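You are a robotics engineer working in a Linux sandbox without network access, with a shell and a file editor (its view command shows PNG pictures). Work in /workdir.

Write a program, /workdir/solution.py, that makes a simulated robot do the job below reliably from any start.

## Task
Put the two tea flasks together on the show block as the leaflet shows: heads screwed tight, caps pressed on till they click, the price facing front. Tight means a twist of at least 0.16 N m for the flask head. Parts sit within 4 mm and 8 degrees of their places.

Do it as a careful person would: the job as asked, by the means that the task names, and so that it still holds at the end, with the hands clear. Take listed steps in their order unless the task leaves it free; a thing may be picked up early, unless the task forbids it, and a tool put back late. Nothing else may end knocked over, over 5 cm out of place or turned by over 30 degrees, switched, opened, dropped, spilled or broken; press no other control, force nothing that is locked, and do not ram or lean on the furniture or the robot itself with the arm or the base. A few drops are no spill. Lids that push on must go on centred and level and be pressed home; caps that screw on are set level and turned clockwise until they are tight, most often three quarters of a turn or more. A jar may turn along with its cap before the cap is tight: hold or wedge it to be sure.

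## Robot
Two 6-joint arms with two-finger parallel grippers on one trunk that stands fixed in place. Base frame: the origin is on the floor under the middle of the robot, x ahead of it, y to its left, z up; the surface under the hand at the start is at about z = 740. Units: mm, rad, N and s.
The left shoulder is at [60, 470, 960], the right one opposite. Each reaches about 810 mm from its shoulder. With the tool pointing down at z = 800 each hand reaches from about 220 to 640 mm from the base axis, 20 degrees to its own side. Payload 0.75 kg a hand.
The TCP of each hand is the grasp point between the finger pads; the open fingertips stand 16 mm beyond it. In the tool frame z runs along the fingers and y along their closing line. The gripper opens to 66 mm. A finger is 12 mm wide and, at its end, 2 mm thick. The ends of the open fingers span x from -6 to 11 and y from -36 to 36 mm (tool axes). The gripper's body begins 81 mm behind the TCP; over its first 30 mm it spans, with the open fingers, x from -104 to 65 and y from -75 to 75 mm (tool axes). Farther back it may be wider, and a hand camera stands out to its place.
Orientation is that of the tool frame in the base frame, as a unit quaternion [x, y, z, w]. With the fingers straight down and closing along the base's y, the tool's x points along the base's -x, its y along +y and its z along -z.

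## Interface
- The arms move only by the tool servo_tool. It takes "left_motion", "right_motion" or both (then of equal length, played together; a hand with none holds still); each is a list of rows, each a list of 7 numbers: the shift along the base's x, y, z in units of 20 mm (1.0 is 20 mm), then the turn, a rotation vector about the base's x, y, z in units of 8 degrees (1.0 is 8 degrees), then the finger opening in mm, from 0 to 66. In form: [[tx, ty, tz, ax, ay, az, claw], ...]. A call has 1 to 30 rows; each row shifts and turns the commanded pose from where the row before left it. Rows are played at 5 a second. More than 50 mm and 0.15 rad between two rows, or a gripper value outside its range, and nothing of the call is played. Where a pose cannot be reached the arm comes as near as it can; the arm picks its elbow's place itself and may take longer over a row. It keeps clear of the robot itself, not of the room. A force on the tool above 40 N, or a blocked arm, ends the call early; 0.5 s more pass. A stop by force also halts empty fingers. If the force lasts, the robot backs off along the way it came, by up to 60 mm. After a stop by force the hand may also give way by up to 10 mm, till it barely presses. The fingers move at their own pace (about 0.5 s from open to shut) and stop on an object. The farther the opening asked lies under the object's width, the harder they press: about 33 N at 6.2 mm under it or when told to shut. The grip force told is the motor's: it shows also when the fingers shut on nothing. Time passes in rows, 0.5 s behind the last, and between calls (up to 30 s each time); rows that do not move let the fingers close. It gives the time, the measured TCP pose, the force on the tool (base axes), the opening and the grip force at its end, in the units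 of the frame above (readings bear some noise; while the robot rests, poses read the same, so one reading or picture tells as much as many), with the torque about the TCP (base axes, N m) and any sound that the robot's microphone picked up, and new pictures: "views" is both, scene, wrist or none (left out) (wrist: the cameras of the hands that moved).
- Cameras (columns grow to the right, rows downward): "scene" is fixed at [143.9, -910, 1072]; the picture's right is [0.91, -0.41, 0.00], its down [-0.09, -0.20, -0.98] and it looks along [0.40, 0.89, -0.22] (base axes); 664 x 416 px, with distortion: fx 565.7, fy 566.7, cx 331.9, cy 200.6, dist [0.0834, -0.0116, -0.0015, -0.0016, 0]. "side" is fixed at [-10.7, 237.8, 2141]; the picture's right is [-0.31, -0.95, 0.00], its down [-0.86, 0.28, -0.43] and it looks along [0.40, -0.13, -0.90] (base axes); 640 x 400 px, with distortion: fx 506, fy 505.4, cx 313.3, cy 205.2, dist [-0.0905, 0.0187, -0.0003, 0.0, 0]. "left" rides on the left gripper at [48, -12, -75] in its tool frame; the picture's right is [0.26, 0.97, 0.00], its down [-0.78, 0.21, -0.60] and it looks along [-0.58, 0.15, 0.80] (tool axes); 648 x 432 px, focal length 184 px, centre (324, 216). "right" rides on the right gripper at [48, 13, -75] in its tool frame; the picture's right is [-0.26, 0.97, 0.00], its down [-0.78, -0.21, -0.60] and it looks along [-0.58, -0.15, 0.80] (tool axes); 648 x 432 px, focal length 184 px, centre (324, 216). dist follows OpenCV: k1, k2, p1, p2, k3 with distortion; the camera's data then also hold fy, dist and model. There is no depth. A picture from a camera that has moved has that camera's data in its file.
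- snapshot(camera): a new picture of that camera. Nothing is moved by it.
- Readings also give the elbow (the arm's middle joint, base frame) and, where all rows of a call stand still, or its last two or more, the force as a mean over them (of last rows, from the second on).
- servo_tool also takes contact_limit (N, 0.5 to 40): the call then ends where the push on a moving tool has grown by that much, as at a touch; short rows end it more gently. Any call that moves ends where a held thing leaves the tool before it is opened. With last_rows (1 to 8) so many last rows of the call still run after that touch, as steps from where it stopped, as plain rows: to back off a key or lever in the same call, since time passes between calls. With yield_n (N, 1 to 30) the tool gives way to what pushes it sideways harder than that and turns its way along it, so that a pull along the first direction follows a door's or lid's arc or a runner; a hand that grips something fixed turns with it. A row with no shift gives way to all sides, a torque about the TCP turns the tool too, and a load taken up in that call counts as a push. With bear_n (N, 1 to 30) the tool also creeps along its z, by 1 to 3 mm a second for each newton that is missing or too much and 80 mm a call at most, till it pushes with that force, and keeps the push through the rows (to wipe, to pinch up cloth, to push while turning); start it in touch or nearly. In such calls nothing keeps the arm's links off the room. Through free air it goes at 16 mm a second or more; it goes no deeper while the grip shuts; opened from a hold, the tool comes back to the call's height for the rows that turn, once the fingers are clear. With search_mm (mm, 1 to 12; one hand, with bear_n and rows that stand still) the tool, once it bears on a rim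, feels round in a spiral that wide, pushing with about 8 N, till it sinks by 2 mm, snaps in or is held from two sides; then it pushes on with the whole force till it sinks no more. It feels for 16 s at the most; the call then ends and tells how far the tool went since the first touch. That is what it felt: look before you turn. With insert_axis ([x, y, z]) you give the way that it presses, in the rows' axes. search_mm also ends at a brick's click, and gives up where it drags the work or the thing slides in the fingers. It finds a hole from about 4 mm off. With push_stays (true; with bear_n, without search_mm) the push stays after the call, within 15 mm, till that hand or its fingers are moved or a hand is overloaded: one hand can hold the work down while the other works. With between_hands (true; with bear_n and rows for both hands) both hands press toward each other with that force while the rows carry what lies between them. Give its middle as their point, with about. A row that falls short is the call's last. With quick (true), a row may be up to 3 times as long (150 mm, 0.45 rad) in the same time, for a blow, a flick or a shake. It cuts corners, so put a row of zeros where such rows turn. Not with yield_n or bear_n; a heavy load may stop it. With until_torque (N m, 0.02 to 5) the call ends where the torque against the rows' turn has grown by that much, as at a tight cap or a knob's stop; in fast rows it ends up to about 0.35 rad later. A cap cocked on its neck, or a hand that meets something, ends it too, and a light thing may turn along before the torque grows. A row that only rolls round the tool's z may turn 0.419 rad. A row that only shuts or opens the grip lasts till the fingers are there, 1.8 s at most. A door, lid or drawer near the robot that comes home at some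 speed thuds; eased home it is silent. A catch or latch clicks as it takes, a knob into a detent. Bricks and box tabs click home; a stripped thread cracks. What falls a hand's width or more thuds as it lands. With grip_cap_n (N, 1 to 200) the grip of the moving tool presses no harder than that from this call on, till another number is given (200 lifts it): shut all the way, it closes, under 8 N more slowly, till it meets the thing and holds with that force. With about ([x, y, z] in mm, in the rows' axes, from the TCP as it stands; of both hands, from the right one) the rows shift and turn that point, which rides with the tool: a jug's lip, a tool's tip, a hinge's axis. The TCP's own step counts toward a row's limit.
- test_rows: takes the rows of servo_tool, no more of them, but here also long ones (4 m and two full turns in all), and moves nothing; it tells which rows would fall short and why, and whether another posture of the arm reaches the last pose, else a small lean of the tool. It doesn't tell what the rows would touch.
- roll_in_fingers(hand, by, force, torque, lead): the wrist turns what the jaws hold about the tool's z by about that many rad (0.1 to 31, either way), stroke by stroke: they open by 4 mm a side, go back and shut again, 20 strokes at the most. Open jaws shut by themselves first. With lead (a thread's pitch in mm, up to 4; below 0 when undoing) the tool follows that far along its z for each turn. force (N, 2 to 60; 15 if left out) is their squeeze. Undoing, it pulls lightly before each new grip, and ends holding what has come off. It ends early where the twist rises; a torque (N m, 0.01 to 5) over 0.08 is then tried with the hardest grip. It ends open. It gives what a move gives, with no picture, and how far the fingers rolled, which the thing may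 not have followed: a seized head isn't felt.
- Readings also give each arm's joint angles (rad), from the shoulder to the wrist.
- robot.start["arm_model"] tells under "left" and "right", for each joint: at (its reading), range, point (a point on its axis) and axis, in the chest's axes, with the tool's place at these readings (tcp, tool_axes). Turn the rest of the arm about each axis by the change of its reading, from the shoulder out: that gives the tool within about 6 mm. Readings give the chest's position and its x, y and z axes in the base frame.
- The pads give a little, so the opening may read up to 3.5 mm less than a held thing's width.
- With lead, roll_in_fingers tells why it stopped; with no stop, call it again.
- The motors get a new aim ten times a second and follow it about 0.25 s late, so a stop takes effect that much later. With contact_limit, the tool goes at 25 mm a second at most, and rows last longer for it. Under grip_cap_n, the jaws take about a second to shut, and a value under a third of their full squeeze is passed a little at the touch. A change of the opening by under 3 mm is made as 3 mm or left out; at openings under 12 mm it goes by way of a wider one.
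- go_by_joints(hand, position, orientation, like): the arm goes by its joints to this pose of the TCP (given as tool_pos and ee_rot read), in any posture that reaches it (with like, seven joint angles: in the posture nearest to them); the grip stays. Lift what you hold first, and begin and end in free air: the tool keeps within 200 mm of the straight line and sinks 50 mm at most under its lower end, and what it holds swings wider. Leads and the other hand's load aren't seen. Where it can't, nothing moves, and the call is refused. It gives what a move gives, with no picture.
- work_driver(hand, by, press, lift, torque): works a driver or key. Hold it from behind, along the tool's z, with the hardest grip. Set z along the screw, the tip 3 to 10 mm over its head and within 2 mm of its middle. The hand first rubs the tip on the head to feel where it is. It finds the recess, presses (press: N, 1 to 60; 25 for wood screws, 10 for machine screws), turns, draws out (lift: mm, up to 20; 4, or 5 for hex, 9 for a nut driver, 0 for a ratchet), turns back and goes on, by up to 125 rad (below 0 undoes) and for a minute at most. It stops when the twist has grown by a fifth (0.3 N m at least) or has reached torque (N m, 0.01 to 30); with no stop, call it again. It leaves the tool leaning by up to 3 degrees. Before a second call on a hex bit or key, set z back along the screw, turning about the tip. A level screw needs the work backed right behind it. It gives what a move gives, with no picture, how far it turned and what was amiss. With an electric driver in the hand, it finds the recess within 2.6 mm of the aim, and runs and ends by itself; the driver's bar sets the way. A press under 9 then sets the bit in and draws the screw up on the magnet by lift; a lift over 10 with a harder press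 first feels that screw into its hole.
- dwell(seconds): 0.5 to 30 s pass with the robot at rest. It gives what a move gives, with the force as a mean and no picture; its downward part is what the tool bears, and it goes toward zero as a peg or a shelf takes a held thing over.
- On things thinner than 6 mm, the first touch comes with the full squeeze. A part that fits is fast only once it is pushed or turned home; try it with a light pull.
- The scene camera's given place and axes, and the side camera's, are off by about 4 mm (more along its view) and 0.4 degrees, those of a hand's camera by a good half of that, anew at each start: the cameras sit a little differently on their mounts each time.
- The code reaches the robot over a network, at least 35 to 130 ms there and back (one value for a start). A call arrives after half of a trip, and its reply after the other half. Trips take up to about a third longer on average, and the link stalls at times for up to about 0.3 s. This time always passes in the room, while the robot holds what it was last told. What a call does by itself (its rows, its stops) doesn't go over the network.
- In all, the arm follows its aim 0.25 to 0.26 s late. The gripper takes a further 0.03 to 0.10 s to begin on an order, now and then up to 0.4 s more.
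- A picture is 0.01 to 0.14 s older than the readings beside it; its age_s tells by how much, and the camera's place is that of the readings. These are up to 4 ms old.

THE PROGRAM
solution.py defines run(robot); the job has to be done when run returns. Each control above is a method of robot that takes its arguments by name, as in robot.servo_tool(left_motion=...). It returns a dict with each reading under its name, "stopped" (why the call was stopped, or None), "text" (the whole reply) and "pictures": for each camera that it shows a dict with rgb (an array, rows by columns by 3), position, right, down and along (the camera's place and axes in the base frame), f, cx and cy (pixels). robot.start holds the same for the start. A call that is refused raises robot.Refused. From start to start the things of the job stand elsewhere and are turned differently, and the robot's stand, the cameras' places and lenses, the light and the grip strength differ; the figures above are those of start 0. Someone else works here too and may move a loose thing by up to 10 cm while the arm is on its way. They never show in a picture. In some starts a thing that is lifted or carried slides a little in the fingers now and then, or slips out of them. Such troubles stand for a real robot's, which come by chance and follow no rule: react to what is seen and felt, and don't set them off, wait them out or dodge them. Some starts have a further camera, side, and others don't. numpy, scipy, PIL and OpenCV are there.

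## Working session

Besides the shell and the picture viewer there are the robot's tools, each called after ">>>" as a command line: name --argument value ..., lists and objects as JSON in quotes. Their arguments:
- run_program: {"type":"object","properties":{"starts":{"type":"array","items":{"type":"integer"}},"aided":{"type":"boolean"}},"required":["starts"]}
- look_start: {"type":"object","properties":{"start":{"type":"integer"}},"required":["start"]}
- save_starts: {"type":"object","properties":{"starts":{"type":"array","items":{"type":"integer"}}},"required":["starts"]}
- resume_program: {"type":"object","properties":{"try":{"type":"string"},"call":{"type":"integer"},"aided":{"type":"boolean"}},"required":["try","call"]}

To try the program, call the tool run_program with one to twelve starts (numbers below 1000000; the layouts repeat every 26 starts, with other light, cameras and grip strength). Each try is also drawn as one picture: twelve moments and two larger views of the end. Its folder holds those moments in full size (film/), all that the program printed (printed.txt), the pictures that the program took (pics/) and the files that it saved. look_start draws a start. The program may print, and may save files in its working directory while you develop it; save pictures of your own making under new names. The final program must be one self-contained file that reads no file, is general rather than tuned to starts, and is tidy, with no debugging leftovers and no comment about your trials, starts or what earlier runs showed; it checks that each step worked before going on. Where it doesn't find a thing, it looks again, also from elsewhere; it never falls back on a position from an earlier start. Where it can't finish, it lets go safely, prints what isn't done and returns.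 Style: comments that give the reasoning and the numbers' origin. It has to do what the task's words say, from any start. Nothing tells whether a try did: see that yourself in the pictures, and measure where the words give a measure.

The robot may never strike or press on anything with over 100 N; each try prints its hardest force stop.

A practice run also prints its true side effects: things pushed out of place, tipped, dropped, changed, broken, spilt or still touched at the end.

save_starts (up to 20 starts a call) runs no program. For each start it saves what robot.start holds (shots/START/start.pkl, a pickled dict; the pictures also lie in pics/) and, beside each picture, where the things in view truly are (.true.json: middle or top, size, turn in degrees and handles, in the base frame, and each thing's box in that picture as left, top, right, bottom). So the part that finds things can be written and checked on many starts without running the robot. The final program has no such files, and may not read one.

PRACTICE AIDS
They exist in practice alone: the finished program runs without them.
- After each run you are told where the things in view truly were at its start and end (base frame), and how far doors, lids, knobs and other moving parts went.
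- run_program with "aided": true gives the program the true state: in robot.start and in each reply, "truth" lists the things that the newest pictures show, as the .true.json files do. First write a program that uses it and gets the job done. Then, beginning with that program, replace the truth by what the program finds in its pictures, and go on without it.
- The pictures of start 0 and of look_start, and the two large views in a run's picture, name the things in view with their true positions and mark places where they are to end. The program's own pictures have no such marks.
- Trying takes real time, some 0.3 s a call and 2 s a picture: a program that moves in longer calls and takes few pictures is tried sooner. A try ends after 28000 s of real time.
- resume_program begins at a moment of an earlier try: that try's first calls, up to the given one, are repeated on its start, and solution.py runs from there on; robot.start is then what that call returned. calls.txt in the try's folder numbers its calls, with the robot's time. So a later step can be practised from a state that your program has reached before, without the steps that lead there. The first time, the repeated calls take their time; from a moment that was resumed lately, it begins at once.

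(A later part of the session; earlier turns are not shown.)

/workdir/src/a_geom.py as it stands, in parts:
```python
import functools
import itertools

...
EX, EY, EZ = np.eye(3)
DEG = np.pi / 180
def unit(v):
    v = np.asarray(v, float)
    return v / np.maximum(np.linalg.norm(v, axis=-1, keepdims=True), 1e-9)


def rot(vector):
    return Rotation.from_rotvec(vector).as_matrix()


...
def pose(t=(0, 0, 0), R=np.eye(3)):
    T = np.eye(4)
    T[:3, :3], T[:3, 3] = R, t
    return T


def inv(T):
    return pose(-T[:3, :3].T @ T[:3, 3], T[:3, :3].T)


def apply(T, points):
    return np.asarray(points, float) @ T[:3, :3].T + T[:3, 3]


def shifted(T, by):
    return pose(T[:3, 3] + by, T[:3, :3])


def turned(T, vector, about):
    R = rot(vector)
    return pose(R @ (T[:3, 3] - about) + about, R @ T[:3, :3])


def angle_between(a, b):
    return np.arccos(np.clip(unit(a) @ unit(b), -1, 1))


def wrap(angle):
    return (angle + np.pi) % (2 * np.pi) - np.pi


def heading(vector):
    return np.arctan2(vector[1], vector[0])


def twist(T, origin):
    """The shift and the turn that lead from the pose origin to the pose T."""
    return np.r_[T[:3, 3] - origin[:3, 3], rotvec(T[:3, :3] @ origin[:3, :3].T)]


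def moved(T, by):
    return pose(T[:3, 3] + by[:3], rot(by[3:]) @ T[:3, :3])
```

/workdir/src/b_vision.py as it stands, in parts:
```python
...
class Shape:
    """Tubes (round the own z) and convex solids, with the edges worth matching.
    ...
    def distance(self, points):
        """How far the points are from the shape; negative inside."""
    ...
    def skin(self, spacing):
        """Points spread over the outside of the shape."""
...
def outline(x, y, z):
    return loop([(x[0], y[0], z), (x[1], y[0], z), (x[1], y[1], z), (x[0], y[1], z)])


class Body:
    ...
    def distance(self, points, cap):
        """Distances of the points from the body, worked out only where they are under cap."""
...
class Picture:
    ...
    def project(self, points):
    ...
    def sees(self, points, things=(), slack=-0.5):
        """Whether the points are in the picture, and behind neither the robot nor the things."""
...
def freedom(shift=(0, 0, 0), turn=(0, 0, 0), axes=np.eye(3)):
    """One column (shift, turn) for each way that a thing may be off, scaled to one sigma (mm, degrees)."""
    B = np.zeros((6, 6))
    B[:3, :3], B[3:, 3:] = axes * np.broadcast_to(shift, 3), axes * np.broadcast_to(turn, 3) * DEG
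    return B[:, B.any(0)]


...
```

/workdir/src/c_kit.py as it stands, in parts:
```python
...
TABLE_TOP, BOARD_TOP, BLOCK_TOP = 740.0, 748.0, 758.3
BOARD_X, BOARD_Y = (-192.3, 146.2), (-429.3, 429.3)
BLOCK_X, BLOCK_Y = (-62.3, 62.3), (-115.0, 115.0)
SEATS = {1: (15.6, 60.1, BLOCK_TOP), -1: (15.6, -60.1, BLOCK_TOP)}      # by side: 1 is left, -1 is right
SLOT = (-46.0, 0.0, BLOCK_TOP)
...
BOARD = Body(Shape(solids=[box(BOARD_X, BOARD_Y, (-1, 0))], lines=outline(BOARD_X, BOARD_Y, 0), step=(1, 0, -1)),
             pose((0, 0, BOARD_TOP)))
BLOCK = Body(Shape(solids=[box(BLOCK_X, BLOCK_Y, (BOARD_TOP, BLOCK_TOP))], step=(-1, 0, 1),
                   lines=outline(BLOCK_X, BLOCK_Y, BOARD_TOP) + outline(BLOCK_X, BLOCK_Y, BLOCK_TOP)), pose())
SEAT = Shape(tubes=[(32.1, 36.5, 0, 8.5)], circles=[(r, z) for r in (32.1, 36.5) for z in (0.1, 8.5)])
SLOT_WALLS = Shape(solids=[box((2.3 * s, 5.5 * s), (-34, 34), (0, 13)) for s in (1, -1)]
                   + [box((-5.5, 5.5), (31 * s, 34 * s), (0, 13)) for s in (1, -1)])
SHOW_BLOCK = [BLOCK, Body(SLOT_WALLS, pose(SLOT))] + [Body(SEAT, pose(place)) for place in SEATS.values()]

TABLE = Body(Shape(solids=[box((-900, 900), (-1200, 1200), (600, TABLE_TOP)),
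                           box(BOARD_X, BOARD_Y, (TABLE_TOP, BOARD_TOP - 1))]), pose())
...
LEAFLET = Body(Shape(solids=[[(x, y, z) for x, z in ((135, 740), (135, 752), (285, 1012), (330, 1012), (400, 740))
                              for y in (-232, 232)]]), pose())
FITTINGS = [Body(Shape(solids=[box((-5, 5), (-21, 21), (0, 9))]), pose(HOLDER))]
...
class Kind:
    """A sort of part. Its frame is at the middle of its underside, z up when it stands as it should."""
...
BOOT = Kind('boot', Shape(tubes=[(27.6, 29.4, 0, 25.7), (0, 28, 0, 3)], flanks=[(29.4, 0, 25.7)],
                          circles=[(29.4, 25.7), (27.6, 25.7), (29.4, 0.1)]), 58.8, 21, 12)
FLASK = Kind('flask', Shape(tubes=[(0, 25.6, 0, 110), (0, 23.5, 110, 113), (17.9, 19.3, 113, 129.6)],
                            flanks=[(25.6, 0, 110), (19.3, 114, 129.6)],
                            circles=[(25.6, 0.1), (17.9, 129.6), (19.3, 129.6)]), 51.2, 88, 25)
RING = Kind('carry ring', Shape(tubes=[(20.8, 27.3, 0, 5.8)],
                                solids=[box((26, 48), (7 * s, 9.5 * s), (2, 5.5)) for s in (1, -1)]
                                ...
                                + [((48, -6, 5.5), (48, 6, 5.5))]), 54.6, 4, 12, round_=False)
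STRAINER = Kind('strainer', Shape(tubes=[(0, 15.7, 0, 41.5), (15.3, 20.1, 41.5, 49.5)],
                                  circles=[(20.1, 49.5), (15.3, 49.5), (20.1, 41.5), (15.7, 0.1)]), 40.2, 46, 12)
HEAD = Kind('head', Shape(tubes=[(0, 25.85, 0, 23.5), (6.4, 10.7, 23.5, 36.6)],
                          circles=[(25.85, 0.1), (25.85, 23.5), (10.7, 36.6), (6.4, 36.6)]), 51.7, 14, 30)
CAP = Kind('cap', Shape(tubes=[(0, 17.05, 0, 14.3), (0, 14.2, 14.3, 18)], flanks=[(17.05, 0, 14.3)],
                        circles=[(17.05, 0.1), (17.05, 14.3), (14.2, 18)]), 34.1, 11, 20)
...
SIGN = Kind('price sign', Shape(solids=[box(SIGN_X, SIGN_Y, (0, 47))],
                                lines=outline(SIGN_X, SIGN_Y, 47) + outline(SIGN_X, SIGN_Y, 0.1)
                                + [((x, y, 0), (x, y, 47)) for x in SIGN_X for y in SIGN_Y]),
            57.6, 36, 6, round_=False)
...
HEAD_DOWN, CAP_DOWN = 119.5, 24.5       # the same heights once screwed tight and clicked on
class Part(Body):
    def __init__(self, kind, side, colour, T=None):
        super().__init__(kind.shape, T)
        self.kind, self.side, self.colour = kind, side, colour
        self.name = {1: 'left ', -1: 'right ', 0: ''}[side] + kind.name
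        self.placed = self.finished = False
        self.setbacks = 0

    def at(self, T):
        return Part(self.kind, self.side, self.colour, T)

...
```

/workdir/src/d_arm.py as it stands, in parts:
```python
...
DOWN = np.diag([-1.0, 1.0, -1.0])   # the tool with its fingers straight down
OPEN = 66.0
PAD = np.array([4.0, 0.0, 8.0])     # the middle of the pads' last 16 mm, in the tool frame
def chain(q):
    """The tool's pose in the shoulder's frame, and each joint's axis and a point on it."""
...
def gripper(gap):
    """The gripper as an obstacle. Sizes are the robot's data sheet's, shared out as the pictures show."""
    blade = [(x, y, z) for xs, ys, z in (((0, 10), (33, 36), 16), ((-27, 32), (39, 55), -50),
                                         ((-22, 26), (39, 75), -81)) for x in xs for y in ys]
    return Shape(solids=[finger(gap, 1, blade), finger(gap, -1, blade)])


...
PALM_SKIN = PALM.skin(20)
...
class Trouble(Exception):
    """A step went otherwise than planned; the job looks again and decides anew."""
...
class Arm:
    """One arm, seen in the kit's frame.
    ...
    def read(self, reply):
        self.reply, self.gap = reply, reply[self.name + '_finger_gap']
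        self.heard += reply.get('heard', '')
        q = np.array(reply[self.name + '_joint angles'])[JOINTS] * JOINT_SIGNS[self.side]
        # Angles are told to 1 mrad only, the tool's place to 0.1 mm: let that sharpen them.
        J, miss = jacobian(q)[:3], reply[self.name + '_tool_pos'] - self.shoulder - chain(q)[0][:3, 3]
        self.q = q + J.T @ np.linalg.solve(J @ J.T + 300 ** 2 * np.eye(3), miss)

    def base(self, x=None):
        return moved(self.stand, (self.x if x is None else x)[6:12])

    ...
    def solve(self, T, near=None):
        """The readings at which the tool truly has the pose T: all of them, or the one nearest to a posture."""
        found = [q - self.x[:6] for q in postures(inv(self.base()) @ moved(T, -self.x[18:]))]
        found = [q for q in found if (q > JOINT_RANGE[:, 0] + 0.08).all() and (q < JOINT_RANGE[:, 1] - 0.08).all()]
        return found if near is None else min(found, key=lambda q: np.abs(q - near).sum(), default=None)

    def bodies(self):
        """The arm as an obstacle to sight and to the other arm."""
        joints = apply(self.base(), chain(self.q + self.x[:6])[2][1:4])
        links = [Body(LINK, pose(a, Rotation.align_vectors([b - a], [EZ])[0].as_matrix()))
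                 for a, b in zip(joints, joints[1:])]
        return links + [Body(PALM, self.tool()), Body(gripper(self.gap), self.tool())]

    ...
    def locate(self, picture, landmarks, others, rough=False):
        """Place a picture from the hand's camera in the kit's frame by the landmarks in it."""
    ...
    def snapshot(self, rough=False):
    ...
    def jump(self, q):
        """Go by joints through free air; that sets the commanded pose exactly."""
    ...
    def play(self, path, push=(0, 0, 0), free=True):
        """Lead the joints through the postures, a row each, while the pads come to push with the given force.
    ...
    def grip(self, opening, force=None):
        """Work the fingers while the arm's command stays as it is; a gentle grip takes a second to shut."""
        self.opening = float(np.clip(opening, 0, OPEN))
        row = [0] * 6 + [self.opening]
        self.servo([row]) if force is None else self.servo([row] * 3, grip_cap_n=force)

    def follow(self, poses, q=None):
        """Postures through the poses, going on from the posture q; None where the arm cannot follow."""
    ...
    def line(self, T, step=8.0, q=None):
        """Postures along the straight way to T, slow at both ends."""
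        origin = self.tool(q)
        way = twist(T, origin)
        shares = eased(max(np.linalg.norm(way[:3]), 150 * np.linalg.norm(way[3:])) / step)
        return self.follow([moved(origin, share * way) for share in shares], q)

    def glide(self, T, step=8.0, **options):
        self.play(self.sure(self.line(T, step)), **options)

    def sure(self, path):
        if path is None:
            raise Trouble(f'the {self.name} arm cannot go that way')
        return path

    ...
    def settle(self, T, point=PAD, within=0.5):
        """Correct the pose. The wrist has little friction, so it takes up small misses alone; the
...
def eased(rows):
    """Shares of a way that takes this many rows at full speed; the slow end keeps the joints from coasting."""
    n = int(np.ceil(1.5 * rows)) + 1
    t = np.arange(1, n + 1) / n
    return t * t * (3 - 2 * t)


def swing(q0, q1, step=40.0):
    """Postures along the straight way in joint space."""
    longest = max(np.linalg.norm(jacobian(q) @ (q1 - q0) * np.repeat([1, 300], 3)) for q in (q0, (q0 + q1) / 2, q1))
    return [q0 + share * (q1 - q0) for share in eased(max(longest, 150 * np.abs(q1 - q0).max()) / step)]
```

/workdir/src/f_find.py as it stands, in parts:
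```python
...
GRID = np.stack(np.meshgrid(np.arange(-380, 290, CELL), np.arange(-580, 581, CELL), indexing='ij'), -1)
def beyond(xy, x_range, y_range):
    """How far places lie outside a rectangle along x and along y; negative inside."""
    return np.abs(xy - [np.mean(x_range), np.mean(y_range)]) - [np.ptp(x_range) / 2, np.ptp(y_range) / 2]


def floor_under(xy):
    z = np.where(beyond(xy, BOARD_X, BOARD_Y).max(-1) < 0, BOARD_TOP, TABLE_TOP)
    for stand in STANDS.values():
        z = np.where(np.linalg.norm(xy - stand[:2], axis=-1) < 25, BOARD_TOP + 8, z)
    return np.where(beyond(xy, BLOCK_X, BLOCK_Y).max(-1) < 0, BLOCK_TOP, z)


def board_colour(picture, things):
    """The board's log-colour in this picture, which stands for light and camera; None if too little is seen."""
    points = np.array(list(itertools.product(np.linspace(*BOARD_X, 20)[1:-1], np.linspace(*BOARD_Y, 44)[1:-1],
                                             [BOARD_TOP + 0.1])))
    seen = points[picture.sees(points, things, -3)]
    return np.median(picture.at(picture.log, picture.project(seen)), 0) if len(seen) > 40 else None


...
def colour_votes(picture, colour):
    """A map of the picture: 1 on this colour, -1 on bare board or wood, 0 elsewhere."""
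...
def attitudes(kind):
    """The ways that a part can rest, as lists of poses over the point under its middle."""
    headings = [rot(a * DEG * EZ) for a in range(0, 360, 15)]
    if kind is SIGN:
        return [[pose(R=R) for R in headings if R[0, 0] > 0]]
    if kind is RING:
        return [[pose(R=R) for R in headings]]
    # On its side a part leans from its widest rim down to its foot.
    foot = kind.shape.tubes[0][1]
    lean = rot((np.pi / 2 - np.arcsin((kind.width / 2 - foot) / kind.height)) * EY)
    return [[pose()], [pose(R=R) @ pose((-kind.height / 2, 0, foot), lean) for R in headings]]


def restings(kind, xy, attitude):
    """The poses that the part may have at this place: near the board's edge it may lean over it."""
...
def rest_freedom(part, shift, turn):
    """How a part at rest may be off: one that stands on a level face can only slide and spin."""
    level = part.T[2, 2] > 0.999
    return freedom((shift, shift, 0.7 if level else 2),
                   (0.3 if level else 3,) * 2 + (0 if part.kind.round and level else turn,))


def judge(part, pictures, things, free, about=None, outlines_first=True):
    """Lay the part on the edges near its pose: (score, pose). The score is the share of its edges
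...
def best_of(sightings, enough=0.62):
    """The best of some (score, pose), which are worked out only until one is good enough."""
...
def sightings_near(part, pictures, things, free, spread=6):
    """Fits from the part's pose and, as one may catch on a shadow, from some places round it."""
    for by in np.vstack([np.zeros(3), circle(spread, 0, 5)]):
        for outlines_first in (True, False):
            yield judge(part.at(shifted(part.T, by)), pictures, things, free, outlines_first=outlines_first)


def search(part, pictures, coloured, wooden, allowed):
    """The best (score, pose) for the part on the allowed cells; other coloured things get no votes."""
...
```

View /workdir/tmp/m.png

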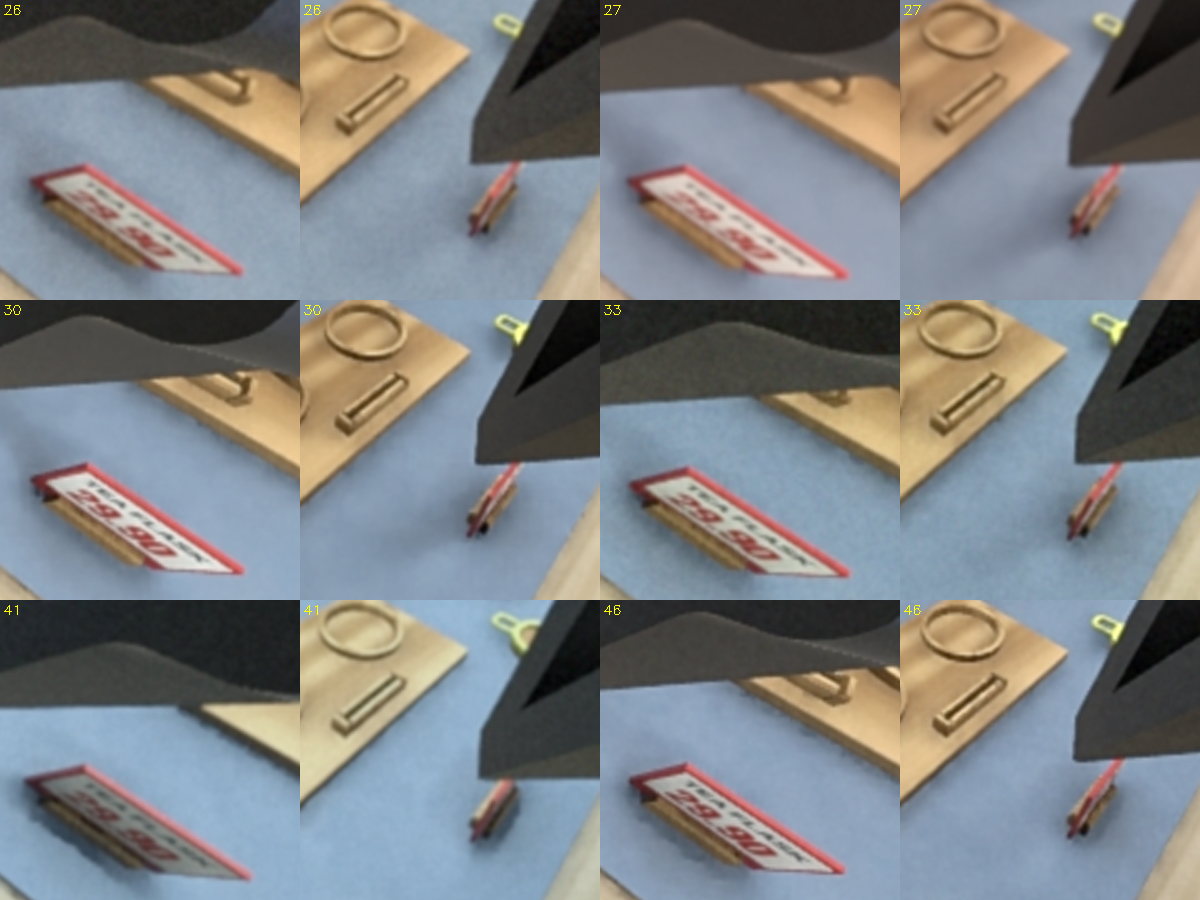

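```bash
cd /workdir; python3 - <<'E'
s=open('src/d_arm.py').read()
s=s.replace('''        """Postures along the straight way to T, slow at both ends."""
        origin = self.tool(q)
        way = twist(T, origin)
        shares = eased(max(np.linalg.norm(way[:3]), 150 * np.linalg.norm(way[3:])) / step)
        return self.follow([moved(origin, share * way) for share in shares], q)
''','''        """Postures that lead the pads straight to where the pose T has them, slow at both ends."""
        origin = self.tool(q) @ pose(PAD)
        way = twist(T @ pose(PAD), origin)
        shares = eased(max(np.linalg.norm(way[:3]), 150 * np.linalg.norm(way[3:])) / step)
        return self.follow([moved(origin, share * way) @ pose(-PAD) for share in shares], q)
''')
open('src/d_arm.py','w').write(s)
s=open('src/a_geom.py').read()
s=s.replace("import functools\n","import functools\n").rstrip('\n')+'''


def spin(angle):
    return pose(R=rot(angle * EZ))


def spun_like(T, model):
    """The pose T, turned about its own z to be as like the model as it can."""
    M = T[:3, :3].T @ model[:3, :3]
    return T @ spin(np.arctan2(M[1, 0] - M[0, 1], M[0, 0] + M[1, 1]))


def levelled(T, z):
    return spun_like(pose(np.r_[T[:2, 3], z]), T)


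def lean(T):
    return angle_between(T[:3, 2], EZ)
'''
open('src/a_geom.py','w').write(s)
s=open('src/f_find.py').read()
s=s.replace("    lean = rot((np.pi / 2 -","    over = rot((np.pi / 2 -").replace("pose((-kind.height / 2, 0, foot), lean)","pose((-kind.height / 2, 0, foot), over)")
open('src/f_find.py','w').write(s)
s=open('src/c_kit.py').read()
a=s.index("RING = Kind("); b=s.index("STRAINER = Kind(")
s=s[:a]+'''LOOP = Kind('loop', Shape(solids=[box((26, 48), (7 * s, 9.5 * s), (2, 5.5)) for s in (1, -1)]
                          + [box((45, 48), (-8, 8), (2, 5.5))],
                          lines=[((28, y, z), (44, y, z)) for y in (-9.5, -7, 7, 9.5) for z in (2, 5.5)]
                          + [((x, -6, z), (x, 6, z)) for x in (45, 48) for z in (2, 5.5)]), 19, 4, 0, round_=False)
RING = Kind('carry ring', Shape(tubes=[(20.8, 27.3, 0, 5.8)], solids=LOOP.shape.solids, lines=LOOP.shape.lines,
                                circles=[(27.3, 5.8), (20.8, 5.8), (27.3, 0.1)]), 54.6, 4, 12, round_=False)
'''+s[b:]
s=s.replace('''SLOT_WALLS = Shape(solids=[box((2.3 * s, 5.5 * s), (-34, 34), (0, 13)) for s in (1, -1)]
                   + [box((-5.5, 5.5), (31 * s, 34 * s), (0, 13)) for s in (1, -1)])
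''','''SLOT_WALLS = Shape(solids=[box((2.3 * s, 5.5 * s), (-34, 34), (0, 13)) for s in (1, -1)]
                   + [box((-5.5, 5.5), (31 * s, 34 * s), (0, 13)) for s in (1, -1)],
                   lines=outline((-5.5, 5.5), (-34, 34), 13) + outline((-2.3, 2.3), (-31, 31), 13))
''')
open('src/c_kit.py','w').write(s)
E
mv src/f_find.py src/e_find.py; mv src/e_room.py tmp/e_old.py
cat > src/f_room.py <<'E'


# ----------------------------------------------------------------------------
# What stands where, and how a hand gets past it.
# ----------------------------------------------------------------------------
# Viewpoints (place, azimuth, tilt) with y counted toward the arm's own side. The first is where a hand
# waits; the first four show that half of the table between them, the rest see behind the taller things.
VIEWS = [((-200, 340, 950), -15, 5), ((-40, 330, 960), 20, 20), ((-120, 150, 960), -60, 15), ((-230, 150, 930), 25, -5),
         ((0, 210, 950), -50, 35), ((-120, 430, 930), 50, 10), ((-240, 250, 900), -70, 0)]
FOUND, LIKELY = 0.5, 0.3            # scores at which a part is taken as found, and as worth a closer look


def locate_kit(picture):
    """The kit's frame in the base frame, to a centimetre, from a fixed camera; None if it is not seen."""
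    fits = []
    for x, y in itertools.product(range(425, 726, 75), range(-240, 241, 60)):
        guess = pose((x, y, 0))
        fit = Fit([picture], [Body(b.shape, guess @ b.T) for b in (BOARD, BLOCK)], [], np.array([x, y, BLOCK_TOP]),
                  freedom((60, 60, 8), (0.5, 0.5, 6)), ((40, True), (15, True), (5, True)))
        fits.append((fit.total, fit.support, fit.move @ guess))
    _, support, T = max(fits, key=lambda f: f[0])
    if support < 0.45:
        return None
    return pose(np.r_[apply(T, (0, 0, BLOCK_TOP))[:2], 0], rot(heading(T[:3, 0]) * EZ))


def tool_axes(azimuth, tilt):
    """Fingers down, then leaning by tilt toward the azimuth; they close across that direction."""
    return rot(azimuth * EZ) @ rot(-tilt * EY) @ DOWN


def strain(q, easy_reach=570):
    """How awkward a posture is for fine work: near full stretch, the wrist straight or wound up."""
    reach = np.linalg.norm(chain(q)[2][3])
    return ((max(reach - easy_reach, 0) / 8) ** 2 + (max(0.35 - abs(q[4]), 0) / 0.12) ** 2
            + 0.3 * q[3] ** 2 + 0.1 * q[5] ** 2)


@functools.lru_cache(None)
def finger_skin(gap):
    return gripper(gap).skin(7)


class Room:
    def __init__(self, robot, kit):
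        self.arms = {side: Arm(robot, side, kit) for side in (1, -1)}
        colours = {RING: 'yellow', STRAINER: 'steel', CAP: 'yellow', SIGN: 'red'}
        self.parts = {(kind, side): Part(kind, side, colours.get(kind, 'black' if side > 0 else 'green'))
                      for kind in STACK for side in ((0,) if kind is SIGN else (1, -1))}
        self.block = pose()                     # how far the show block, which lies loose, has moved
        # The robot's own platform reaches to x = 170 in the base frame.
        self.platform = Body(Shape(solids=[box((-200, 175), (-700, 700), (0, 880))]), inv(kit))

    # -- seeing ----------------------------------------------------------------

    def show_block(self):
        return [Body(body.shape, self.block @ body.T) for body in SHOW_BLOCK]

    def coloured(self, *but):
        for arm in self.arms.values():
            if arm.held:
                arm.held.T = arm.tool() @ arm.in_hand
        return [LEAFLET, self.platform] + [p for p in self.parts.values() if p.T is not None and p not in but]

    def things(self, *but):
        return self.coloured(*but) + FITTINGS + self.show_block()

    def look(self, arm, rough=False):
        picture = arm.snapshot(rough)
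        picture.other_arm = self.arms[-arm.side].bodies()
        arm.locate(picture, [BOARD] + self.show_block(), self.coloured() + FITTINGS, rough)
        colour = board_colour(picture, self.things())
        picture.board = arm.board = arm.board if colour is None else colour
        return picture

    def survey(self):
        """Calibrate both arms on the board, and find the parts in the same pictures."""
        for arm in self.arms.values():
            arm.jump(self.viewpoint(arm, (-200, 340, 980), 0, 0))
        pictures = {}
        for side, arm in self.arms.items():
            pictures[side] = []
            for k, view in enumerate(VIEWS[:4]):
                self.travel(arm, self.viewpoint(arm, *view))
                pictures[side].append(self.look(arm, rough=k < 2))
            for picture in pictures[side]:      # the first ones were placed by an arm that knew less
                arm.locate(picture, [BOARD] + self.show_block(), self.coloured() + FITTINGS)
            if np.median([picture.fit.support for picture in pictures[side]]) < 0.45:
                raise Trouble(f'the {arm.name} camera does not make out the board')
            self.park(arm)
        pictures[0] = pictures[1] + pictures[-1]
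        # Tall and plainly coloured parts first, so that they are not taken for the others.
        for kind in (FLASK, HEAD, BOOT, RING, CAP, SIGN, STRAINER):
            for part in (p for p in self.parts.values() if p.kind is kind):
                self.spot(part, pictures[part.side], FOUND, GRID[..., 1] * part.side > -30)

    def spot(self, part, pictures, needed, allowed=True):
        """Search the pictures for a part whose place is not known; True if it is found."""
        for place in part.not_at:
            allowed = allowed & (np.linalg.norm(GRID - place, axis=2) > 30)
        score, T = search(part, pictures, self.coloured(part), FITTINGS + self.show_block(), allowed)
        part.T = T if score > needed else None
        return part.T is not None

    def find(self, part):
        """Look for a lost part from one viewpoint after another."""
        pictures = []
        for side in (part.side or 1, -part.side or -1):
            arm = self.use(side)
            for view in VIEWS:
                self.travel(arm, self.viewpoint(arm, *view))
                pictures.append(self.look(arm))
                if self.spot(part, pictures[-4:], FOUND):
                    return
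        if not self.spot(part, pictures, LIKELY):
            part.not_at = []
            raise Trouble(f'the {part.name} is nowhere to be seen')

    def confirm(self, part, picture):
        """Sharpen the pose of a part at rest; False if it is not where it was."""
        others = self.things(part)
        guesses = [part]
        if not part.placed and part.kind.round and lean(part.T) < 25 * DEG:
            guesses += [part.at(T) for T in restings(part.kind, part.middle[:2], pose()) if lean(T) + lean(part.T) > 0.1]
        score, T = best_of(best_of(sightings_near(g, [picture], others, rest_freedom(g, 3, 4))) for g in guesses)
        if score > 0.4:
            part.T = spun_like(T, part.T) if part.kind.round else T
        return score > 0.4

    def watch_block(self, arm):
        """Measure the show block against the board, since work on it can shift it."""
        picture = arm.snapshot()
        picture.other_arm = self.arms[-arm.side].bodies()
        arm.locate(picture, [BOARD], self.things())
        fit = Fit([picture], self.show_block(), self.coloured() + FITTINGS, apply(self.block, BLOCK_TOP * EZ),
                  freedom((4, 4, 0), (0, 0, 2)), ((16, True), (6, True), (3, False)))
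        if fit.support > 0.45:
            self.block = fit.move @ self.block

    # -- getting about ---------------------------------------------------------

    def clearance(self, arm, path, gap, load=None, but=(), cap=20):
        """The least room (mm) that the hand, the forearm and a load (its points in the tool frame) keep."""
        fine = finger_skin(round(gap)) if load is None else np.vstack([finger_skin(round(gap)), load])
        points, spare = [], np.r_[np.zeros(len(fine)), np.full(len(PALM_SKIN), 4), np.full(6, 45)]
        for q in path:
            elbow, wrist = apply(arm.base(), chain(q + arm.x[:6])[2][2:4])
            points += [apply(arm.tool(q), np.vstack([fine, PALM_SKIN])), np.linspace(elbow, wrist, 6)]
        points, spare = np.vstack(points), np.tile(spare, len(path))
        obstacles = [TABLE, BOARD] + self.things(arm.held, *but) + self.arms[-arm.side].bodies()
        return min((body.distance(points, cap + 45) - spare).min() for body in obstacles).clip(None, cap)

    @staticmethod
    def raised(arm, q, z):
        """A posture with the tool at the height z, drawn toward the shoulder if the reach asks for it."""
        T = arm.tool(q)
        back = unit((arm.base()[:3, 3] - T[:3, 3]) * [1, 1, 0])
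        options = (arm.solve(shifted(T, (z - T[2, 3]) * EZ + pull * back), q) for pull in range(0, 160, 15))
        return q if z <= T[2, 3] else next((option for option in options if option is not None), None)

    def travel(self, arm, goal):
        """Take the hand to a posture: empty over the height of a flask, loaded no higher than needed."""
        load = apply(arm.in_hand, arm.held.kind.skin) if arm.held else None
        gap = arm.gap if arm.held else arm.opening
        # The hand trails its command by some millimetres; at either end it may be nearer than that to things.
        needed = min(14, self.clearance(arm, [arm.q, goal], gap, load) - 1.5)
        start, end = arm.tool()[:3, 3], arm.tool(goal)[:3, 3]
        lowest = 925 if not arm.held and np.linalg.norm(end - start) > 60 else min(start[2], end[2])
        for z in [lowest] + list(np.arange(max(start[2], end[2], lowest), 1130, 25)):
            stops = [arm.q, self.raised(arm, arm.q, z), self.raised(arm, goal, z), goal]
            if any(stop is None for stop in stops):
                continue
            legs = [(a, b) for a, b in zip(stops, stops[1:]) if a is not b]
            if all(self.clearance(arm, swing(a, b, 18), gap, load) >= needed for a, b in legs):
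                return arm.play([q for a, b in legs for q in swing(a, b, 30 if arm.held else 40)])
        raise Trouble(f'no free way for the {arm.name} hand')

    @staticmethod
    def viewpoint(arm, place, azimuth, tilt):
        T = pose(np.multiply(place, [1, arm.side, 1]), tool_axes(azimuth * arm.side * DEG, tilt * DEG))
        return arm.sure(min(arm.solve(T), key=strain, default=None))

    def park(self, arm):
        goal = self.viewpoint(arm, *VIEWS[0])
        if np.abs(goal - arm.q).max() > 0.1:
            self.travel(arm, goal)

    def use(self, side):
        """The arm of that side, once the other is out of its way."""
        self.park(self.arms[-side])
        return self.arms[side]
E
cat > src/g_hands.py <<'E'


# ----------------------------------------------------------------------------
# Taking a part and setting it down.
# ----------------------------------------------------------------------------
ALL_ROUND = np.arange(-180, 180, 10) * DEG


def grasp(height, azimuth, tilt, point=PAD):
    """The tool's pose in a part's frame, with the pads on either side of its axis."""
    R = tool_axes(azimuth, tilt)
    return pose(height * EZ - R @ point, R)


def grasps(part):
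    """The ways to hold a part. A round one is spun to suit instead; the fingers must miss a ring's loop."""
    azimuths = {RING: [a for a in ALL_ROUND if abs(np.sin(a)) < 0.8], SIGN: [0, np.pi]}.get(part.kind, [0])
    tilts = np.arange(0, 76 if lean(part.T) < 45 * DEG else 176, 5) * DEG
    return [grasp(part.kind.grip_height, azimuth, tilt) for azimuth in azimuths for tilt in tilts]


def opening_for(part):
    return min(OPEN, part.kind.width + 18)


def backed(part, tool, by=None):
    """The tool drawn up and back, which spares reach; by default till the fingertips are well over the part."""
    way = unit(EZ - tool[:3, 2])
    if by is None:
        by = max(apply(part.T, part.kind.skin)[:, 2].max() + 24 - apply(tool, PAD)[2], 30) / way[2]
    return shifted(tool, by * way)


class Hands(Room):
    # -- planning --------------------------------------------------------------

    @staticmethod
    def stances(arm, part, T, G, setting):
        """(cost, the part's pose, posture) for the grasp G on the part at T, cheapest first."""
        found = []
        for angle in ALL_ROUND if part.kind.round or setting and part.kind is RING else [0]:
            spun = T @ spin(angle)
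            _, slope, upward = (spun @ G)[2, :3]
            if abs(slope) < 0.3 and upward < -0.2:              # the fingers close level, and come from above
                # A ring that arrives turned wrongly can be put right, but that takes more work.
                cost = 30 * slope ** 2 + (3 + abs(angle) if part.kind is RING and abs(angle) > DEG else 0)
                found += [(cost + strain(q), spun, q) for q in arm.solve(spun @ G)]
        return sorted(found, key=lambda stance: stance[0])

    def crowding(self, arm, part, T, q):
        """The cost of what stands round the open hand at this posture and on its ways in; None if it hits."""
        there, tool, opening = part.at(T), arm.tool(q), opening_for(part)
        ways = [arm.line(end, 25, q) for end in (backed(there, tool), shifted(tool, (STACK[part.kind][2] + 25) * EZ))]
        if any(way is None for way in ways):
            return None
        room = self.clearance(arm, [q] + ways[0] + ways[1], opening, but=[part], cap=10)
        hand = apply(tool, np.vstack([finger_skin(round(opening)), PALM_SKIN]))
        return (1 - room / 10) ** 2 * 3 if room > 1 and there.distance(hand, 5).min() > 1 else None

    def best_stance(self, arm, part, stances):
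        best = None
        for cost, T, q in stances:
            if best and cost >= best[0] or cost > 14:
                break
            crowding = self.crowding(arm, part, T, q)
            if crowding is not None and (best is None or cost + crowding < best[0]):
                best = cost + crowding, T, q
        return best

    def plan(self, arm, part, goal):
        """(grasp, the part's pose, posture) to take the part so that it can be set at goal; None if none does."""
        options = []
        for G in grasps(part):
            taking = self.stances(arm, part, part.T, G, False)
            setting = taking and self.stances(arm, part, goal, G, True)
            if setting:
                options.append((taking[0][0] + setting[0][0], G, taking, setting))
        best, lowest = None, np.inf
        for least, G, taking, setting in sorted(options, key=lambda option: option[0]):
            if least >= lowest:
                break
            taking = self.best_stance(arm, part, taking)
            setting = taking and self.best_stance(arm, part, setting)
            if setting and taking[0] + setting[0] < lowest:
                best, lowest = (G, *taking[1:]), taking[0] + setting[0]
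        return best

    def free_places(self, part, arms):
        """A few roomy, level places within easy reach of these arms."""
        xy = GRID[::5, ::5].reshape(-1, 2)
        xy = xy[(np.abs(beyond(xy, BOARD_X, BOARD_Y).max(1)) > 40) & (beyond(xy, BLOCK_X, BLOCK_Y).max(1) > 45)]
        points = np.c_[xy, floor_under(xy) + 5]
        room = np.min([body.distance(points, 100) for body in self.things(part)], 0)
        cost = (100 - room) / 15 + np.max([np.abs(np.linalg.norm(xy - a.base()[:2, 3], axis=1) - 460) for a in arms], 0) / 30
        cost += np.maximum(beyond(xy, BOARD_X, BOARD_Y).max(1), 0) / 50
        for _ in range(3):
            place = xy[cost.argmin()]
            cost[np.linalg.norm(xy - place, axis=1) < 70] = np.inf
            yield place

    def rests(self, part, arms):
        """Poses in which a part can be put aside: standing if that can be done, else lying."""
        places = list(self.free_places(part, arms))
        for poses, xy in itertools.product(attitudes(part.kind), places):
            for attitude in poses[::2]:
                yield pose(np.r_[xy, floor_under(xy)]) @ attitude

    # -- the part in the fingers -----------------------------------------------

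    def check_held(self, arm, picture):
        """Measure how the part sits in the fingers: it can slide and swivel between the pads."""
        part, tool = arm.held, arm.tool()
        if not self.holds(arm):
            raise Trouble(f'the {part.name} is not in the fingers')
        others, pad = self.things(part), apply(tool, PAD)
        free = freedom((2, 0.6, 2), (1, 3, 1), tool[:3, :3])
        forward = np.cross(tool[:3, 1], EZ)
        slides = [(0, 0, 0)] + sorted(itertools.product((0, -5, 5, -10, -16), (0, -5, 5), (0, -12, 12)),
                                      key=lambda s: np.linalg.norm(np.multiply(s, (1, 1.2, 0.6))))
        guesses = (shifted(turned(part.T, swivel * DEG * tool[:3, 1], pad), down * EZ + ahead * forward)
                   for down, ahead, swivel in slides)
        score, T = best_of((judge(part.at(T), [picture], others, free, pad, k > 0) for k, T in enumerate(guesses)), 0.55)
        if score < 0.35:
            raise Trouble(f'the {part.name} sits oddly in the fingers')
        arm.in_hand = inv(tool) @ (spun_like(T, part.T) if part.kind.round else T)

    @staticmethod
    def holds(arm):
        """Fingers that are told to shut stay apart only on a thing."""
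        return arm.opening == 0 and arm.gap > 0.6 * arm.held.kind.width

    # -- taking and setting ----------------------------------------------------

    def pick(self, arm, part, G, q):
        """Take the part; False if it has moved meanwhile, and must be planned for anew."""
        arm.opening = opening_for(part)
        self.travel(arm, arm.sure(arm.solve(backed(part, part.T @ G), q)))
        for by in (None, 4):
            planned, picture = part.T, self.look(arm)
            if not self.confirm(part, picture):
                self.lose(part, picture)
            if part.T is None or np.linalg.norm(twist(part.T, planned) * np.repeat([1, 80], 3)) > 12:
                if by:
                    arm.glide(backed(part.at(planned), planned @ G))
                return False
            if by is None:
                arm.settle(backed(part, part.T @ G), within=1.2)
                arm.glide(backed(part, part.T @ G, 4))
        arm.glide(part.T @ G, step=3)
        arm.settle(part.T @ G, within=0.7)
        arm.grip(0, part.kind.grip_force)
        arm.held, arm.in_hand, part.not_at = part, inv(arm.tool()) @ part.T, []
        if not self.holds(arm):
            raise Trouble(f'the fingers shut without the {part.name}')
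        arm.glide(shifted(arm.tool(), max(25, STACK[part.kind][2] + 12) * EZ))
        self.check_held(arm, self.look(arm))
        return True

    def lose(self, part, picture):
        """The part is not where it was. It may have been moved a little way, so search this picture first."""
        place = part.middle[:2]
        part.placed = part.finished = False
        if not self.spot(part, [picture], FOUND, np.linalg.norm(GRID - place, axis=2) < 130):
            part.not_at.append(place)

    def release(self, arm):
        part, arm.held = arm.held, None
        part.T = arm.tool() @ arm.in_hand
        arm.grip(opening_for(part))
        arm.glide(backed(part, arm.tool()))

    def hover(self, arm, goal, height):
        """Bring the held part to that height over goal; gives how it is to be spun there, None if it cannot be."""
        stance = self.best_stance(arm, arm.held, self.stances(arm, arm.held, goal, inv(arm.in_hand), True))
        if stance is None:
            return None
        _, T, q = stance
        self.travel(arm, arm.sure(arm.solve(shifted(T, height * EZ) @ inv(arm.in_hand), q)))
        return inv(goal) @ T

    def set_down(self, arm, rest):
        """Put the held part on a free place; False if the way it is held does not allow that pose."""
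        spun = self.hover(arm, rest, 25)
        if spun is None:
            return False
        try:
            self.check_held(arm, self.look(arm))
        except Trouble:
            if not self.holds(arm):
                raise
        arm.glide(shifted(rest @ spun, -1.5 * EZ) @ inv(arm.in_hand), step=4, free=False)
        part = arm.held
        self.release(arm)
        part.T = rest @ spun
        return True

    def put_aside(self, arm):
        if not any(self.set_down(arm, rest) for rest in self.rests(arm.held, [arm])):
            raise Trouble(f'there is no place for the {arm.held.name}')
E
cat > src/h_job.py <<'E'


# ----------------------------------------------------------------------------
# The job.
# ----------------------------------------------------------------------------
FINGERTIPS = np.array([9.0, 0.0, 16.0])     # the corner of the shut fingers that touches first when they lean


class Job(Hands):
    def mate(self, part):
        return self.parts.get((STACK[part.kind][0], part.side))

    def goal(self, part):
        """Where the part belongs, by where its mate stands now. Loops point straight outward."""
        mate, height = self.mate(part), STACK[part.kind][1]
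        foot = mate.T[:3, 3] if mate else apply(self.block, SEATS.get(part.side, SLOT))
        return pose(foot + height * EZ, self.block[:3, :3]) @ spin(part.side * np.pi / 2)

    # -- putting a part in its place -------------------------------------------

    def fetch(self, part):
        """Take the part so that it can go to its place, or else move it to where it can be taken so."""
        if part.T is None:
            self.find(part)
        goal = self.goal(part)
        own = min(self.arms.values(), key=lambda arm: np.linalg.norm(arm.base()[:3, 3] - goal[:3, 3]))
        arms = [own, self.arms[-own.side]]
        for arm in arms:
            plan = self.plan(self.use(arm.side), part, goal) if arm is own or not part.side else None
            if plan:
                part.T = plan[1]
                self.pick(arm, part, plan[0], plan[2])
                return
        start = part.T
        for arm in arms:
            for rest in self.rests(part, [own, arm]):
                plan = self.plan(arm, part, rest)
                part.T = rest
                onward = plan and self.plan(own, part, goal)
                part.T = plan[1] if onward else start
                if onward:
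                    if self.pick(self.use(arm.side), part, plan[0], plan[2]) and not self.set_down(arm, rest):
                        self.put_aside(arm)
                    return
        raise Trouble(f'the {part.name} cannot be taken where it lies')

    def insert(self, arm):
        """Lower the held part into or onto its mate, by sight of both, and see that it sits."""
        part = arm.held
        mate, depth = self.mate(part), STACK[part.kind][2]
        spun = self.hover(arm, self.goal(part), depth + 25)
        if spun is None:
            return self.put_aside(arm)

        def aim(height):
            return shifted(self.goal(part) @ spun, height * EZ) @ inv(arm.in_hand)

        def measure():
            picture = self.look(arm)
            self.check_held(arm, picture)
            if mate and not self.confirm(mate, picture):
                raise Trouble(f'the {mate.name} is not in its place')

        measure()
        arm.glide(aim(depth + 5), step=5)
        for _ in range(4):
            measure()
            if arm.near(aim(depth + 5), arm.in_hand[:3, 3], 0.6):
                break
            arm.settle(aim(depth + 5), arm.in_hand[:3, 3], 0.4)
        # The joints are so soft that a part which lands on the rim presses with a few newtons only.
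        arm.heard = ''
        for height in sorted({max(depth - 8, -1.5), -1.5}, reverse=True):
            sink = apply(arm.tool(), arm.in_hand[:3, 3])[2] - self.goal(part)[2, 3] - height
            arm.glide(shifted(arm.tool(), -sink * EZ), step=3, free=False)
            self.check_held(arm, self.look(arm))
            if apply(arm.tool(), arm.in_hand[:3, 3])[2] - self.goal(part)[2, 3] > max(height, 0) + 3.5:
                raise Trouble(f'the {part.name} does not go in')
        self.release(arm)
        part.T = self.goal(part) @ spun
        if not self.seated(part, self.look(arm)):
            raise Trouble(f'the {part.name} does not sit right')
        part.placed, part.finished = True, part.kind not in (RING, HEAD, CAP)

    def seated(self, part, picture):
        """Whether the part is level, centred and down on its mate; if not, it is to be taken up again."""
        goal = self.goal(part)
        free = freedom((1.5, 1.5, 1.5), (2, 2, 0 if part.kind.round else 4))
        score, T = best_of(sightings_near(part, [picture], self.things(part), free, 4))
        off = T[:3, 3] - goal[:3, 3] if score > 0.35 else None
        sits = off is not None and np.hypot(*off[:2]) < 3.7 and abs(off[2]) < 3 and lean(T) < 5 * DEG
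        part.T = levelled(T, goal[2, 3]) if sits else None if off is None else T
        return sits

    # -- turning ---------------------------------------------------------------

    def turning_stance(self, arm, part, height, span):
        """(tilt, middle azimuth, span) for strokes about the part's axis. Friction in a stretched arm
        reads as force and would trip the 40 N stop, so the wrist keeps nearer than for other work."""
        foot, best, lowest = pose(part.T[:3, 3]), None, np.inf
        ahead = heading(foot[:3, 3] - arm.base()[:3, 3])
        options = []
        for tilt, aside, share in itertools.product(range(35, 81, 5), (0, -12, 12, -24, 24), (1, 0.7, 0.45)):
            poses = [foot @ grasp(height, ahead + aside * DEG + a * share * span, tilt * DEG)
                     for a in np.linspace(0.5, -0.5, 9)]
            for path in filter(None, (arm.follow(poses, q) for q in arm.solve(poses[0]))):
                cost = max(strain(q, 548) for q in path) + 6 * (1 - share) + abs(aside) / 24
                options.append((cost, path, (tilt * DEG, ahead + aside * DEG, share * span, path[0])))
        for cost, path, stance in sorted(options, key=lambda option: option[0]):
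            if self.clearance(arm, path[::2], OPEN, cap=5) > 1.5:
                return stance
        raise Trouble(f'the {arm.name} hand cannot turn the {part.name}')

    def reach_round(self, arm, part, T, q):
        """Bring the open hand to the pose T at the part: round its axis if it is there already."""
        near = np.linalg.norm(apply(arm.tool(), PAD) - apply(T, PAD)) < 15
        path = arm.line(T, 20) if near else None
        if path and np.abs(path[-1] - arm.solve(T, q)).max() < 0.01:
            arm.play(path)
        else:
            if near:
                arm.glide(backed(part, arm.tool()))
            self.travel(arm, arm.sure(arm.solve(backed(part, T), q)))
            before = part.T
            if not self.confirm(part, self.look(arm)):
                raise Trouble(f'the {part.name} is not in its place')
            T = shifted(T, part.T[:3, 3] - before[:3, 3])
            arm.settle(backed(part, T), within=1.5)
            arm.glide(T)
        arm.settle(T, within=0.8)

    def stroke(self, arm, part, height, stance, angle, press):
        """Grip, turn clockwise by up to that angle while pressing down, and let go; gives the turn made."""
        tilt, middle, span, q = stance
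        angle = np.clip(angle, -span, span)
        arm.opening = OPEN
        self.reach_round(arm, part, pose(part.T[:3, 3]) @ grasp(height, middle + angle / 2, tilt), q)
        arm.grip(0, 30)
        if arm.gap < 30:
            raise Trouble(f'the fingers shut without the {part.name}')
        start = arm.tool()
        try:
            if press:
                arm.play([arm.q] * (2 + press // 5), -press * EZ, free=False)
            # Turning about the seat's own axis lets the flask work its way to the middle.
            axis = part.T[:3, 3] + (apply(self.block, SEATS[part.side]) - part.T[:3, 3]).clip(-0.7, 0.7)
            end = shifted(turned(start, -angle * EZ, part.T[:3, 3]), (axis - part.T[:3, 3]) * [1, 1, 0])
            arm.glide(end, step=16, push=-press * EZ, free=False)
            if press:
                arm.play([arm.sure(arm.solve(end, arm.q))] * 3, free=False)
        finally:
            arm.grip(OPEN)
        return -twist(arm.tool(), start)[5]

    def see_loop(self, ring, picture):
        """Measure where the ring's loop points; False if it is not seen, as behind the flask."""
        loop, others = Part(LOOP, 0, 'yellow'), self.things(ring)
        foot = self.goal(ring)[:3, 3]
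        poses = [pose(foot) @ spin(a * DEG) for a in range(0, 360, 4)]
        points = np.vstack([apply(T, LOOP.inside[:40]) for T in poses])
        yellow = picture.at(colour_votes(picture, 'yellow'), picture.project(points)) > 0.3
        votes = (np.where(yellow, 1, -0.5) * picture.sees(points, others)).reshape(len(poses), -1).sum(1)
        others.append(Body(Shape(tubes=RING.shape.tubes), poses[0]))
        score, T = best_of(judge(loop.at(poses[k]), [picture], others, freedom((0.7, 0.7, 0.7), (0, 0, 4)), foot)
                           for k in np.argsort(-votes)[:4] if votes[k] > 8)
        if score > 0.35:
            ring.T = spun_like(pose(foot), T)
        return score > 0.35

    def loop_error(self, ring):
        """How far the loop has to turn clockwise to point outward."""
        return wrap(heading(ring.T[:3, 0]) - heading(self.goal(ring)[:3, 0]))

    def point_loop(self, arm, ring):
        """Turn the flask by its neck, and the ring with it, till the loop points outward."""
        flask, stance = self.mate(ring), None
        for _ in range(8):
            if abs(self.loop_error(ring)) < 4 * DEG:
                if stance:
                    arm.glide(backed(flask, arm.tool()))
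                return
            stance = stance or self.turning_stance(arm, flask, 130.5, 60 * DEG)
            ring.T = ring.T @ spin(-self.stroke(arm, flask, 130.5, stance, self.loop_error(ring), 0))
            picture = self.look(arm)
            self.confirm(flask, picture)
            self.see_loop(ring, picture)
        raise Trouble(f'the {ring.name} does not follow its flask')

    def screw(self, arm, head):
        """Screw the head tight, then go on turning, flask and all, till the loop points outward again.

        The other hand cannot reach this seat to hold the flask, so the turning hand wedges it down.
        The flask then slips on its boot at about 0.055 N m + 8.8 mm times the press: at 22 N and
        over, a loop that follows the hand shows that the head has borne well over 0.16 N m.
        """
        flask, ring = self.mate(head), self.parts[RING, head.side]
        light, hard = (self.turning_stance(arm, head, HEAD.grip_height, span * DEG) for span in (60, 26))
        seen, follows, press = True, False, 24
        mark, since = heading(ring.T[:3, 0]), 0
        for _ in range(50):
            error = self.loop_error(ring)
            if head.proofs >= 2 and seen and abs(error) < 3.5 * DEG:
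                arm.glide(backed(head, arm.tool()))
                return
            proving = follows and seen and head.proofs < 2
            # Only ever clockwise, so as not to undo it; the last stroke aims a little short.
            angle = error % (2 * np.pi) - DEG if head.proofs >= 2 and seen else np.pi
            try:
                turn = self.stroke(arm, head, HEAD.grip_height, hard if proving else light, angle,
                                   press if proving else 2 if head.proofs >= 2 else 8)
            except Stopped:
                turn, press = 0, max(press - 1, 20)
            since += turn
            picture = self.look(arm)
            self.confirm(flask, picture)
            head.T = pose(flask.T[:3, 3] + max(head.T[2, 3] - flask.T[2, 3] - turn / 2, HEAD_DOWN) * EZ)
            if not self.confirm(head, picture):
                raise Trouble(f'the {head.name} is not on its flask')
            seen = self.see_loop(ring, picture)
            if seen:
                followed = (mark - heading(ring.T[:3, 0]) + 0.3) % (2 * np.pi) - 0.3
                follows = follows or followed > 0.5 * since > 0.1
                head.proofs += proving and followed > 0.7 * turn > 0.1
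                mark, since = heading(ring.T[:3, 0]), 0
        raise Trouble(f'the {head.name} does not get tight')

    # -- pressing --------------------------------------------------------------

    def click(self, arm, cap):
        """Press the cap's middle with the shut fingertips, harder and harder, till it is heard to click."""
        ahead = heading(cap.T[:3, 3] - arm.base()[:3, 3])

        def touch(azimuth, tilt, over):
            return pose(cap.T[:3, 3]) @ grasp(CAP.height + over, azimuth, tilt, FINGERTIPS)

        stances = [(strain(q, 548) + tilt / 20, ahead + aside * DEG, tilt * DEG, q)
                   for tilt in range(30, 71, 5) for aside in (0, -15, 15, -30, 30)
                   for q in arm.solve(touch(ahead + aside * DEG, tilt * DEG, 0))]
        _, azimuth, tilt, q = arm.sure(min(stances, key=lambda stance: stance[0], default=None))
        arm.opening = OPEN
        self.travel(arm, arm.sure(arm.solve(touch(azimuth, tilt, 22), q)))
        if not self.confirm(cap, self.look(arm)):
            cap.placed, cap.T = False, None
            raise Trouble(f'the {cap.name} is not on its head')
        arm.grip(0, 30)
        # The 40 N stop acts a quarter of a second late, so a brisk push gets some 20 N further.
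        for forces, rows in ((range(12, 41, 4), 2), ([48], 5), ([62], 5)):
            arm.glide(touch(azimuth, tilt, 4))
            arm.settle(touch(azimuth, tilt, 4), FINGERTIPS, 0.8)
            arm.glide(touch(azimuth, tilt, -1), step=3, free=False)
            arm.heard, q = '', arm.q
            try:
                for force in forces:
                    if not clicked(arm):
                        arm.play([q] * rows, -force * EZ, free=False)
                arm.play([q] * 4, free=False)
            except Stopped:
                pass
            arm.glide(touch(azimuth, tilt, 22))
            if clicked(arm):
                cap.T = shifted(cap.T, (CAP_DOWN - STACK[CAP][1]) * EZ)
                return
        raise Trouble(f'the {cap.name} does not click')

    # -- the whole of it -------------------------------------------------------

    def advance(self, part):
        holder = next((arm for arm in self.arms.values() if arm.held), None)
        if holder and holder.held is not part:
            self.put_aside(holder)
        elif holder:
            self.insert(holder)
        elif not part.placed:
            if part.kind is SIGN:
                self.travel(self.use(1), self.viewpoint(self.arms[1], *VIEWS[2]))
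                self.watch_block(self.arms[1])
            self.fetch(part)
        else:
            {RING: self.point_loop, HEAD: self.screw, CAP: self.click}[part.kind](self.use(part.side), part)
            part.finished = True

    def recover(self):
        """Get the hands into free air after a setback, and forget the place of what has left the fingers."""
        for arm in self.arms.values():
            if arm.held and not self.holds(arm):
                arm.held.T, arm.held = None, None
            if arm.held:
                if self.clearance(arm, [arm.q], arm.gap, apply(arm.in_hand, arm.held.kind.skin)) < 10:
                    arm.glide(shifted(arm.tool(), (STACK[arm.held.kind][2] + 12) * EZ))
            elif np.abs(arm.q - self.viewpoint(arm, *VIEWS[0])).max() > 0.1:
                if arm.gap > 5:
                    arm.grip(OPEN)
                arm.glide(backed(None, arm.tool(), 45))
                arm.opening = OPEN
                self.park(arm)
                arm.jump(self.viewpoint(arm, *VIEWS[0]))

    def work(self):
        self.survey()
        upset = False
        while part := next((p for p in self.parts.values() if not p.finished), None):
            if part.steps > 25:
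                raise Trouble(f'the {part.name} failed again and again')
            part.steps += 1
            try:
                if upset:
                    upset = False
                    self.recover()
                self.advance(part)
            except Trouble as trouble:
                print(f'Trying again: {trouble}.')
                upset = True
        for arm in self.arms.values():
            arm.opening = OPEN
            self.park(arm)


def clicked(arm):
    return 'snap' in arm.heard or 'click' in arm.heard
E
python3 - <<'E'
s=open('/workdir/src/c_kit.py').read()
s=s.replace("        self.setbacks = 0\n","        self.steps = self.proofs = 0\n        self.not_at = []                        # places where a closer look did not bear it out\n")
open('/workdir/src/c_kit.py','w').write(s)
E
```

```text
(no output)
```

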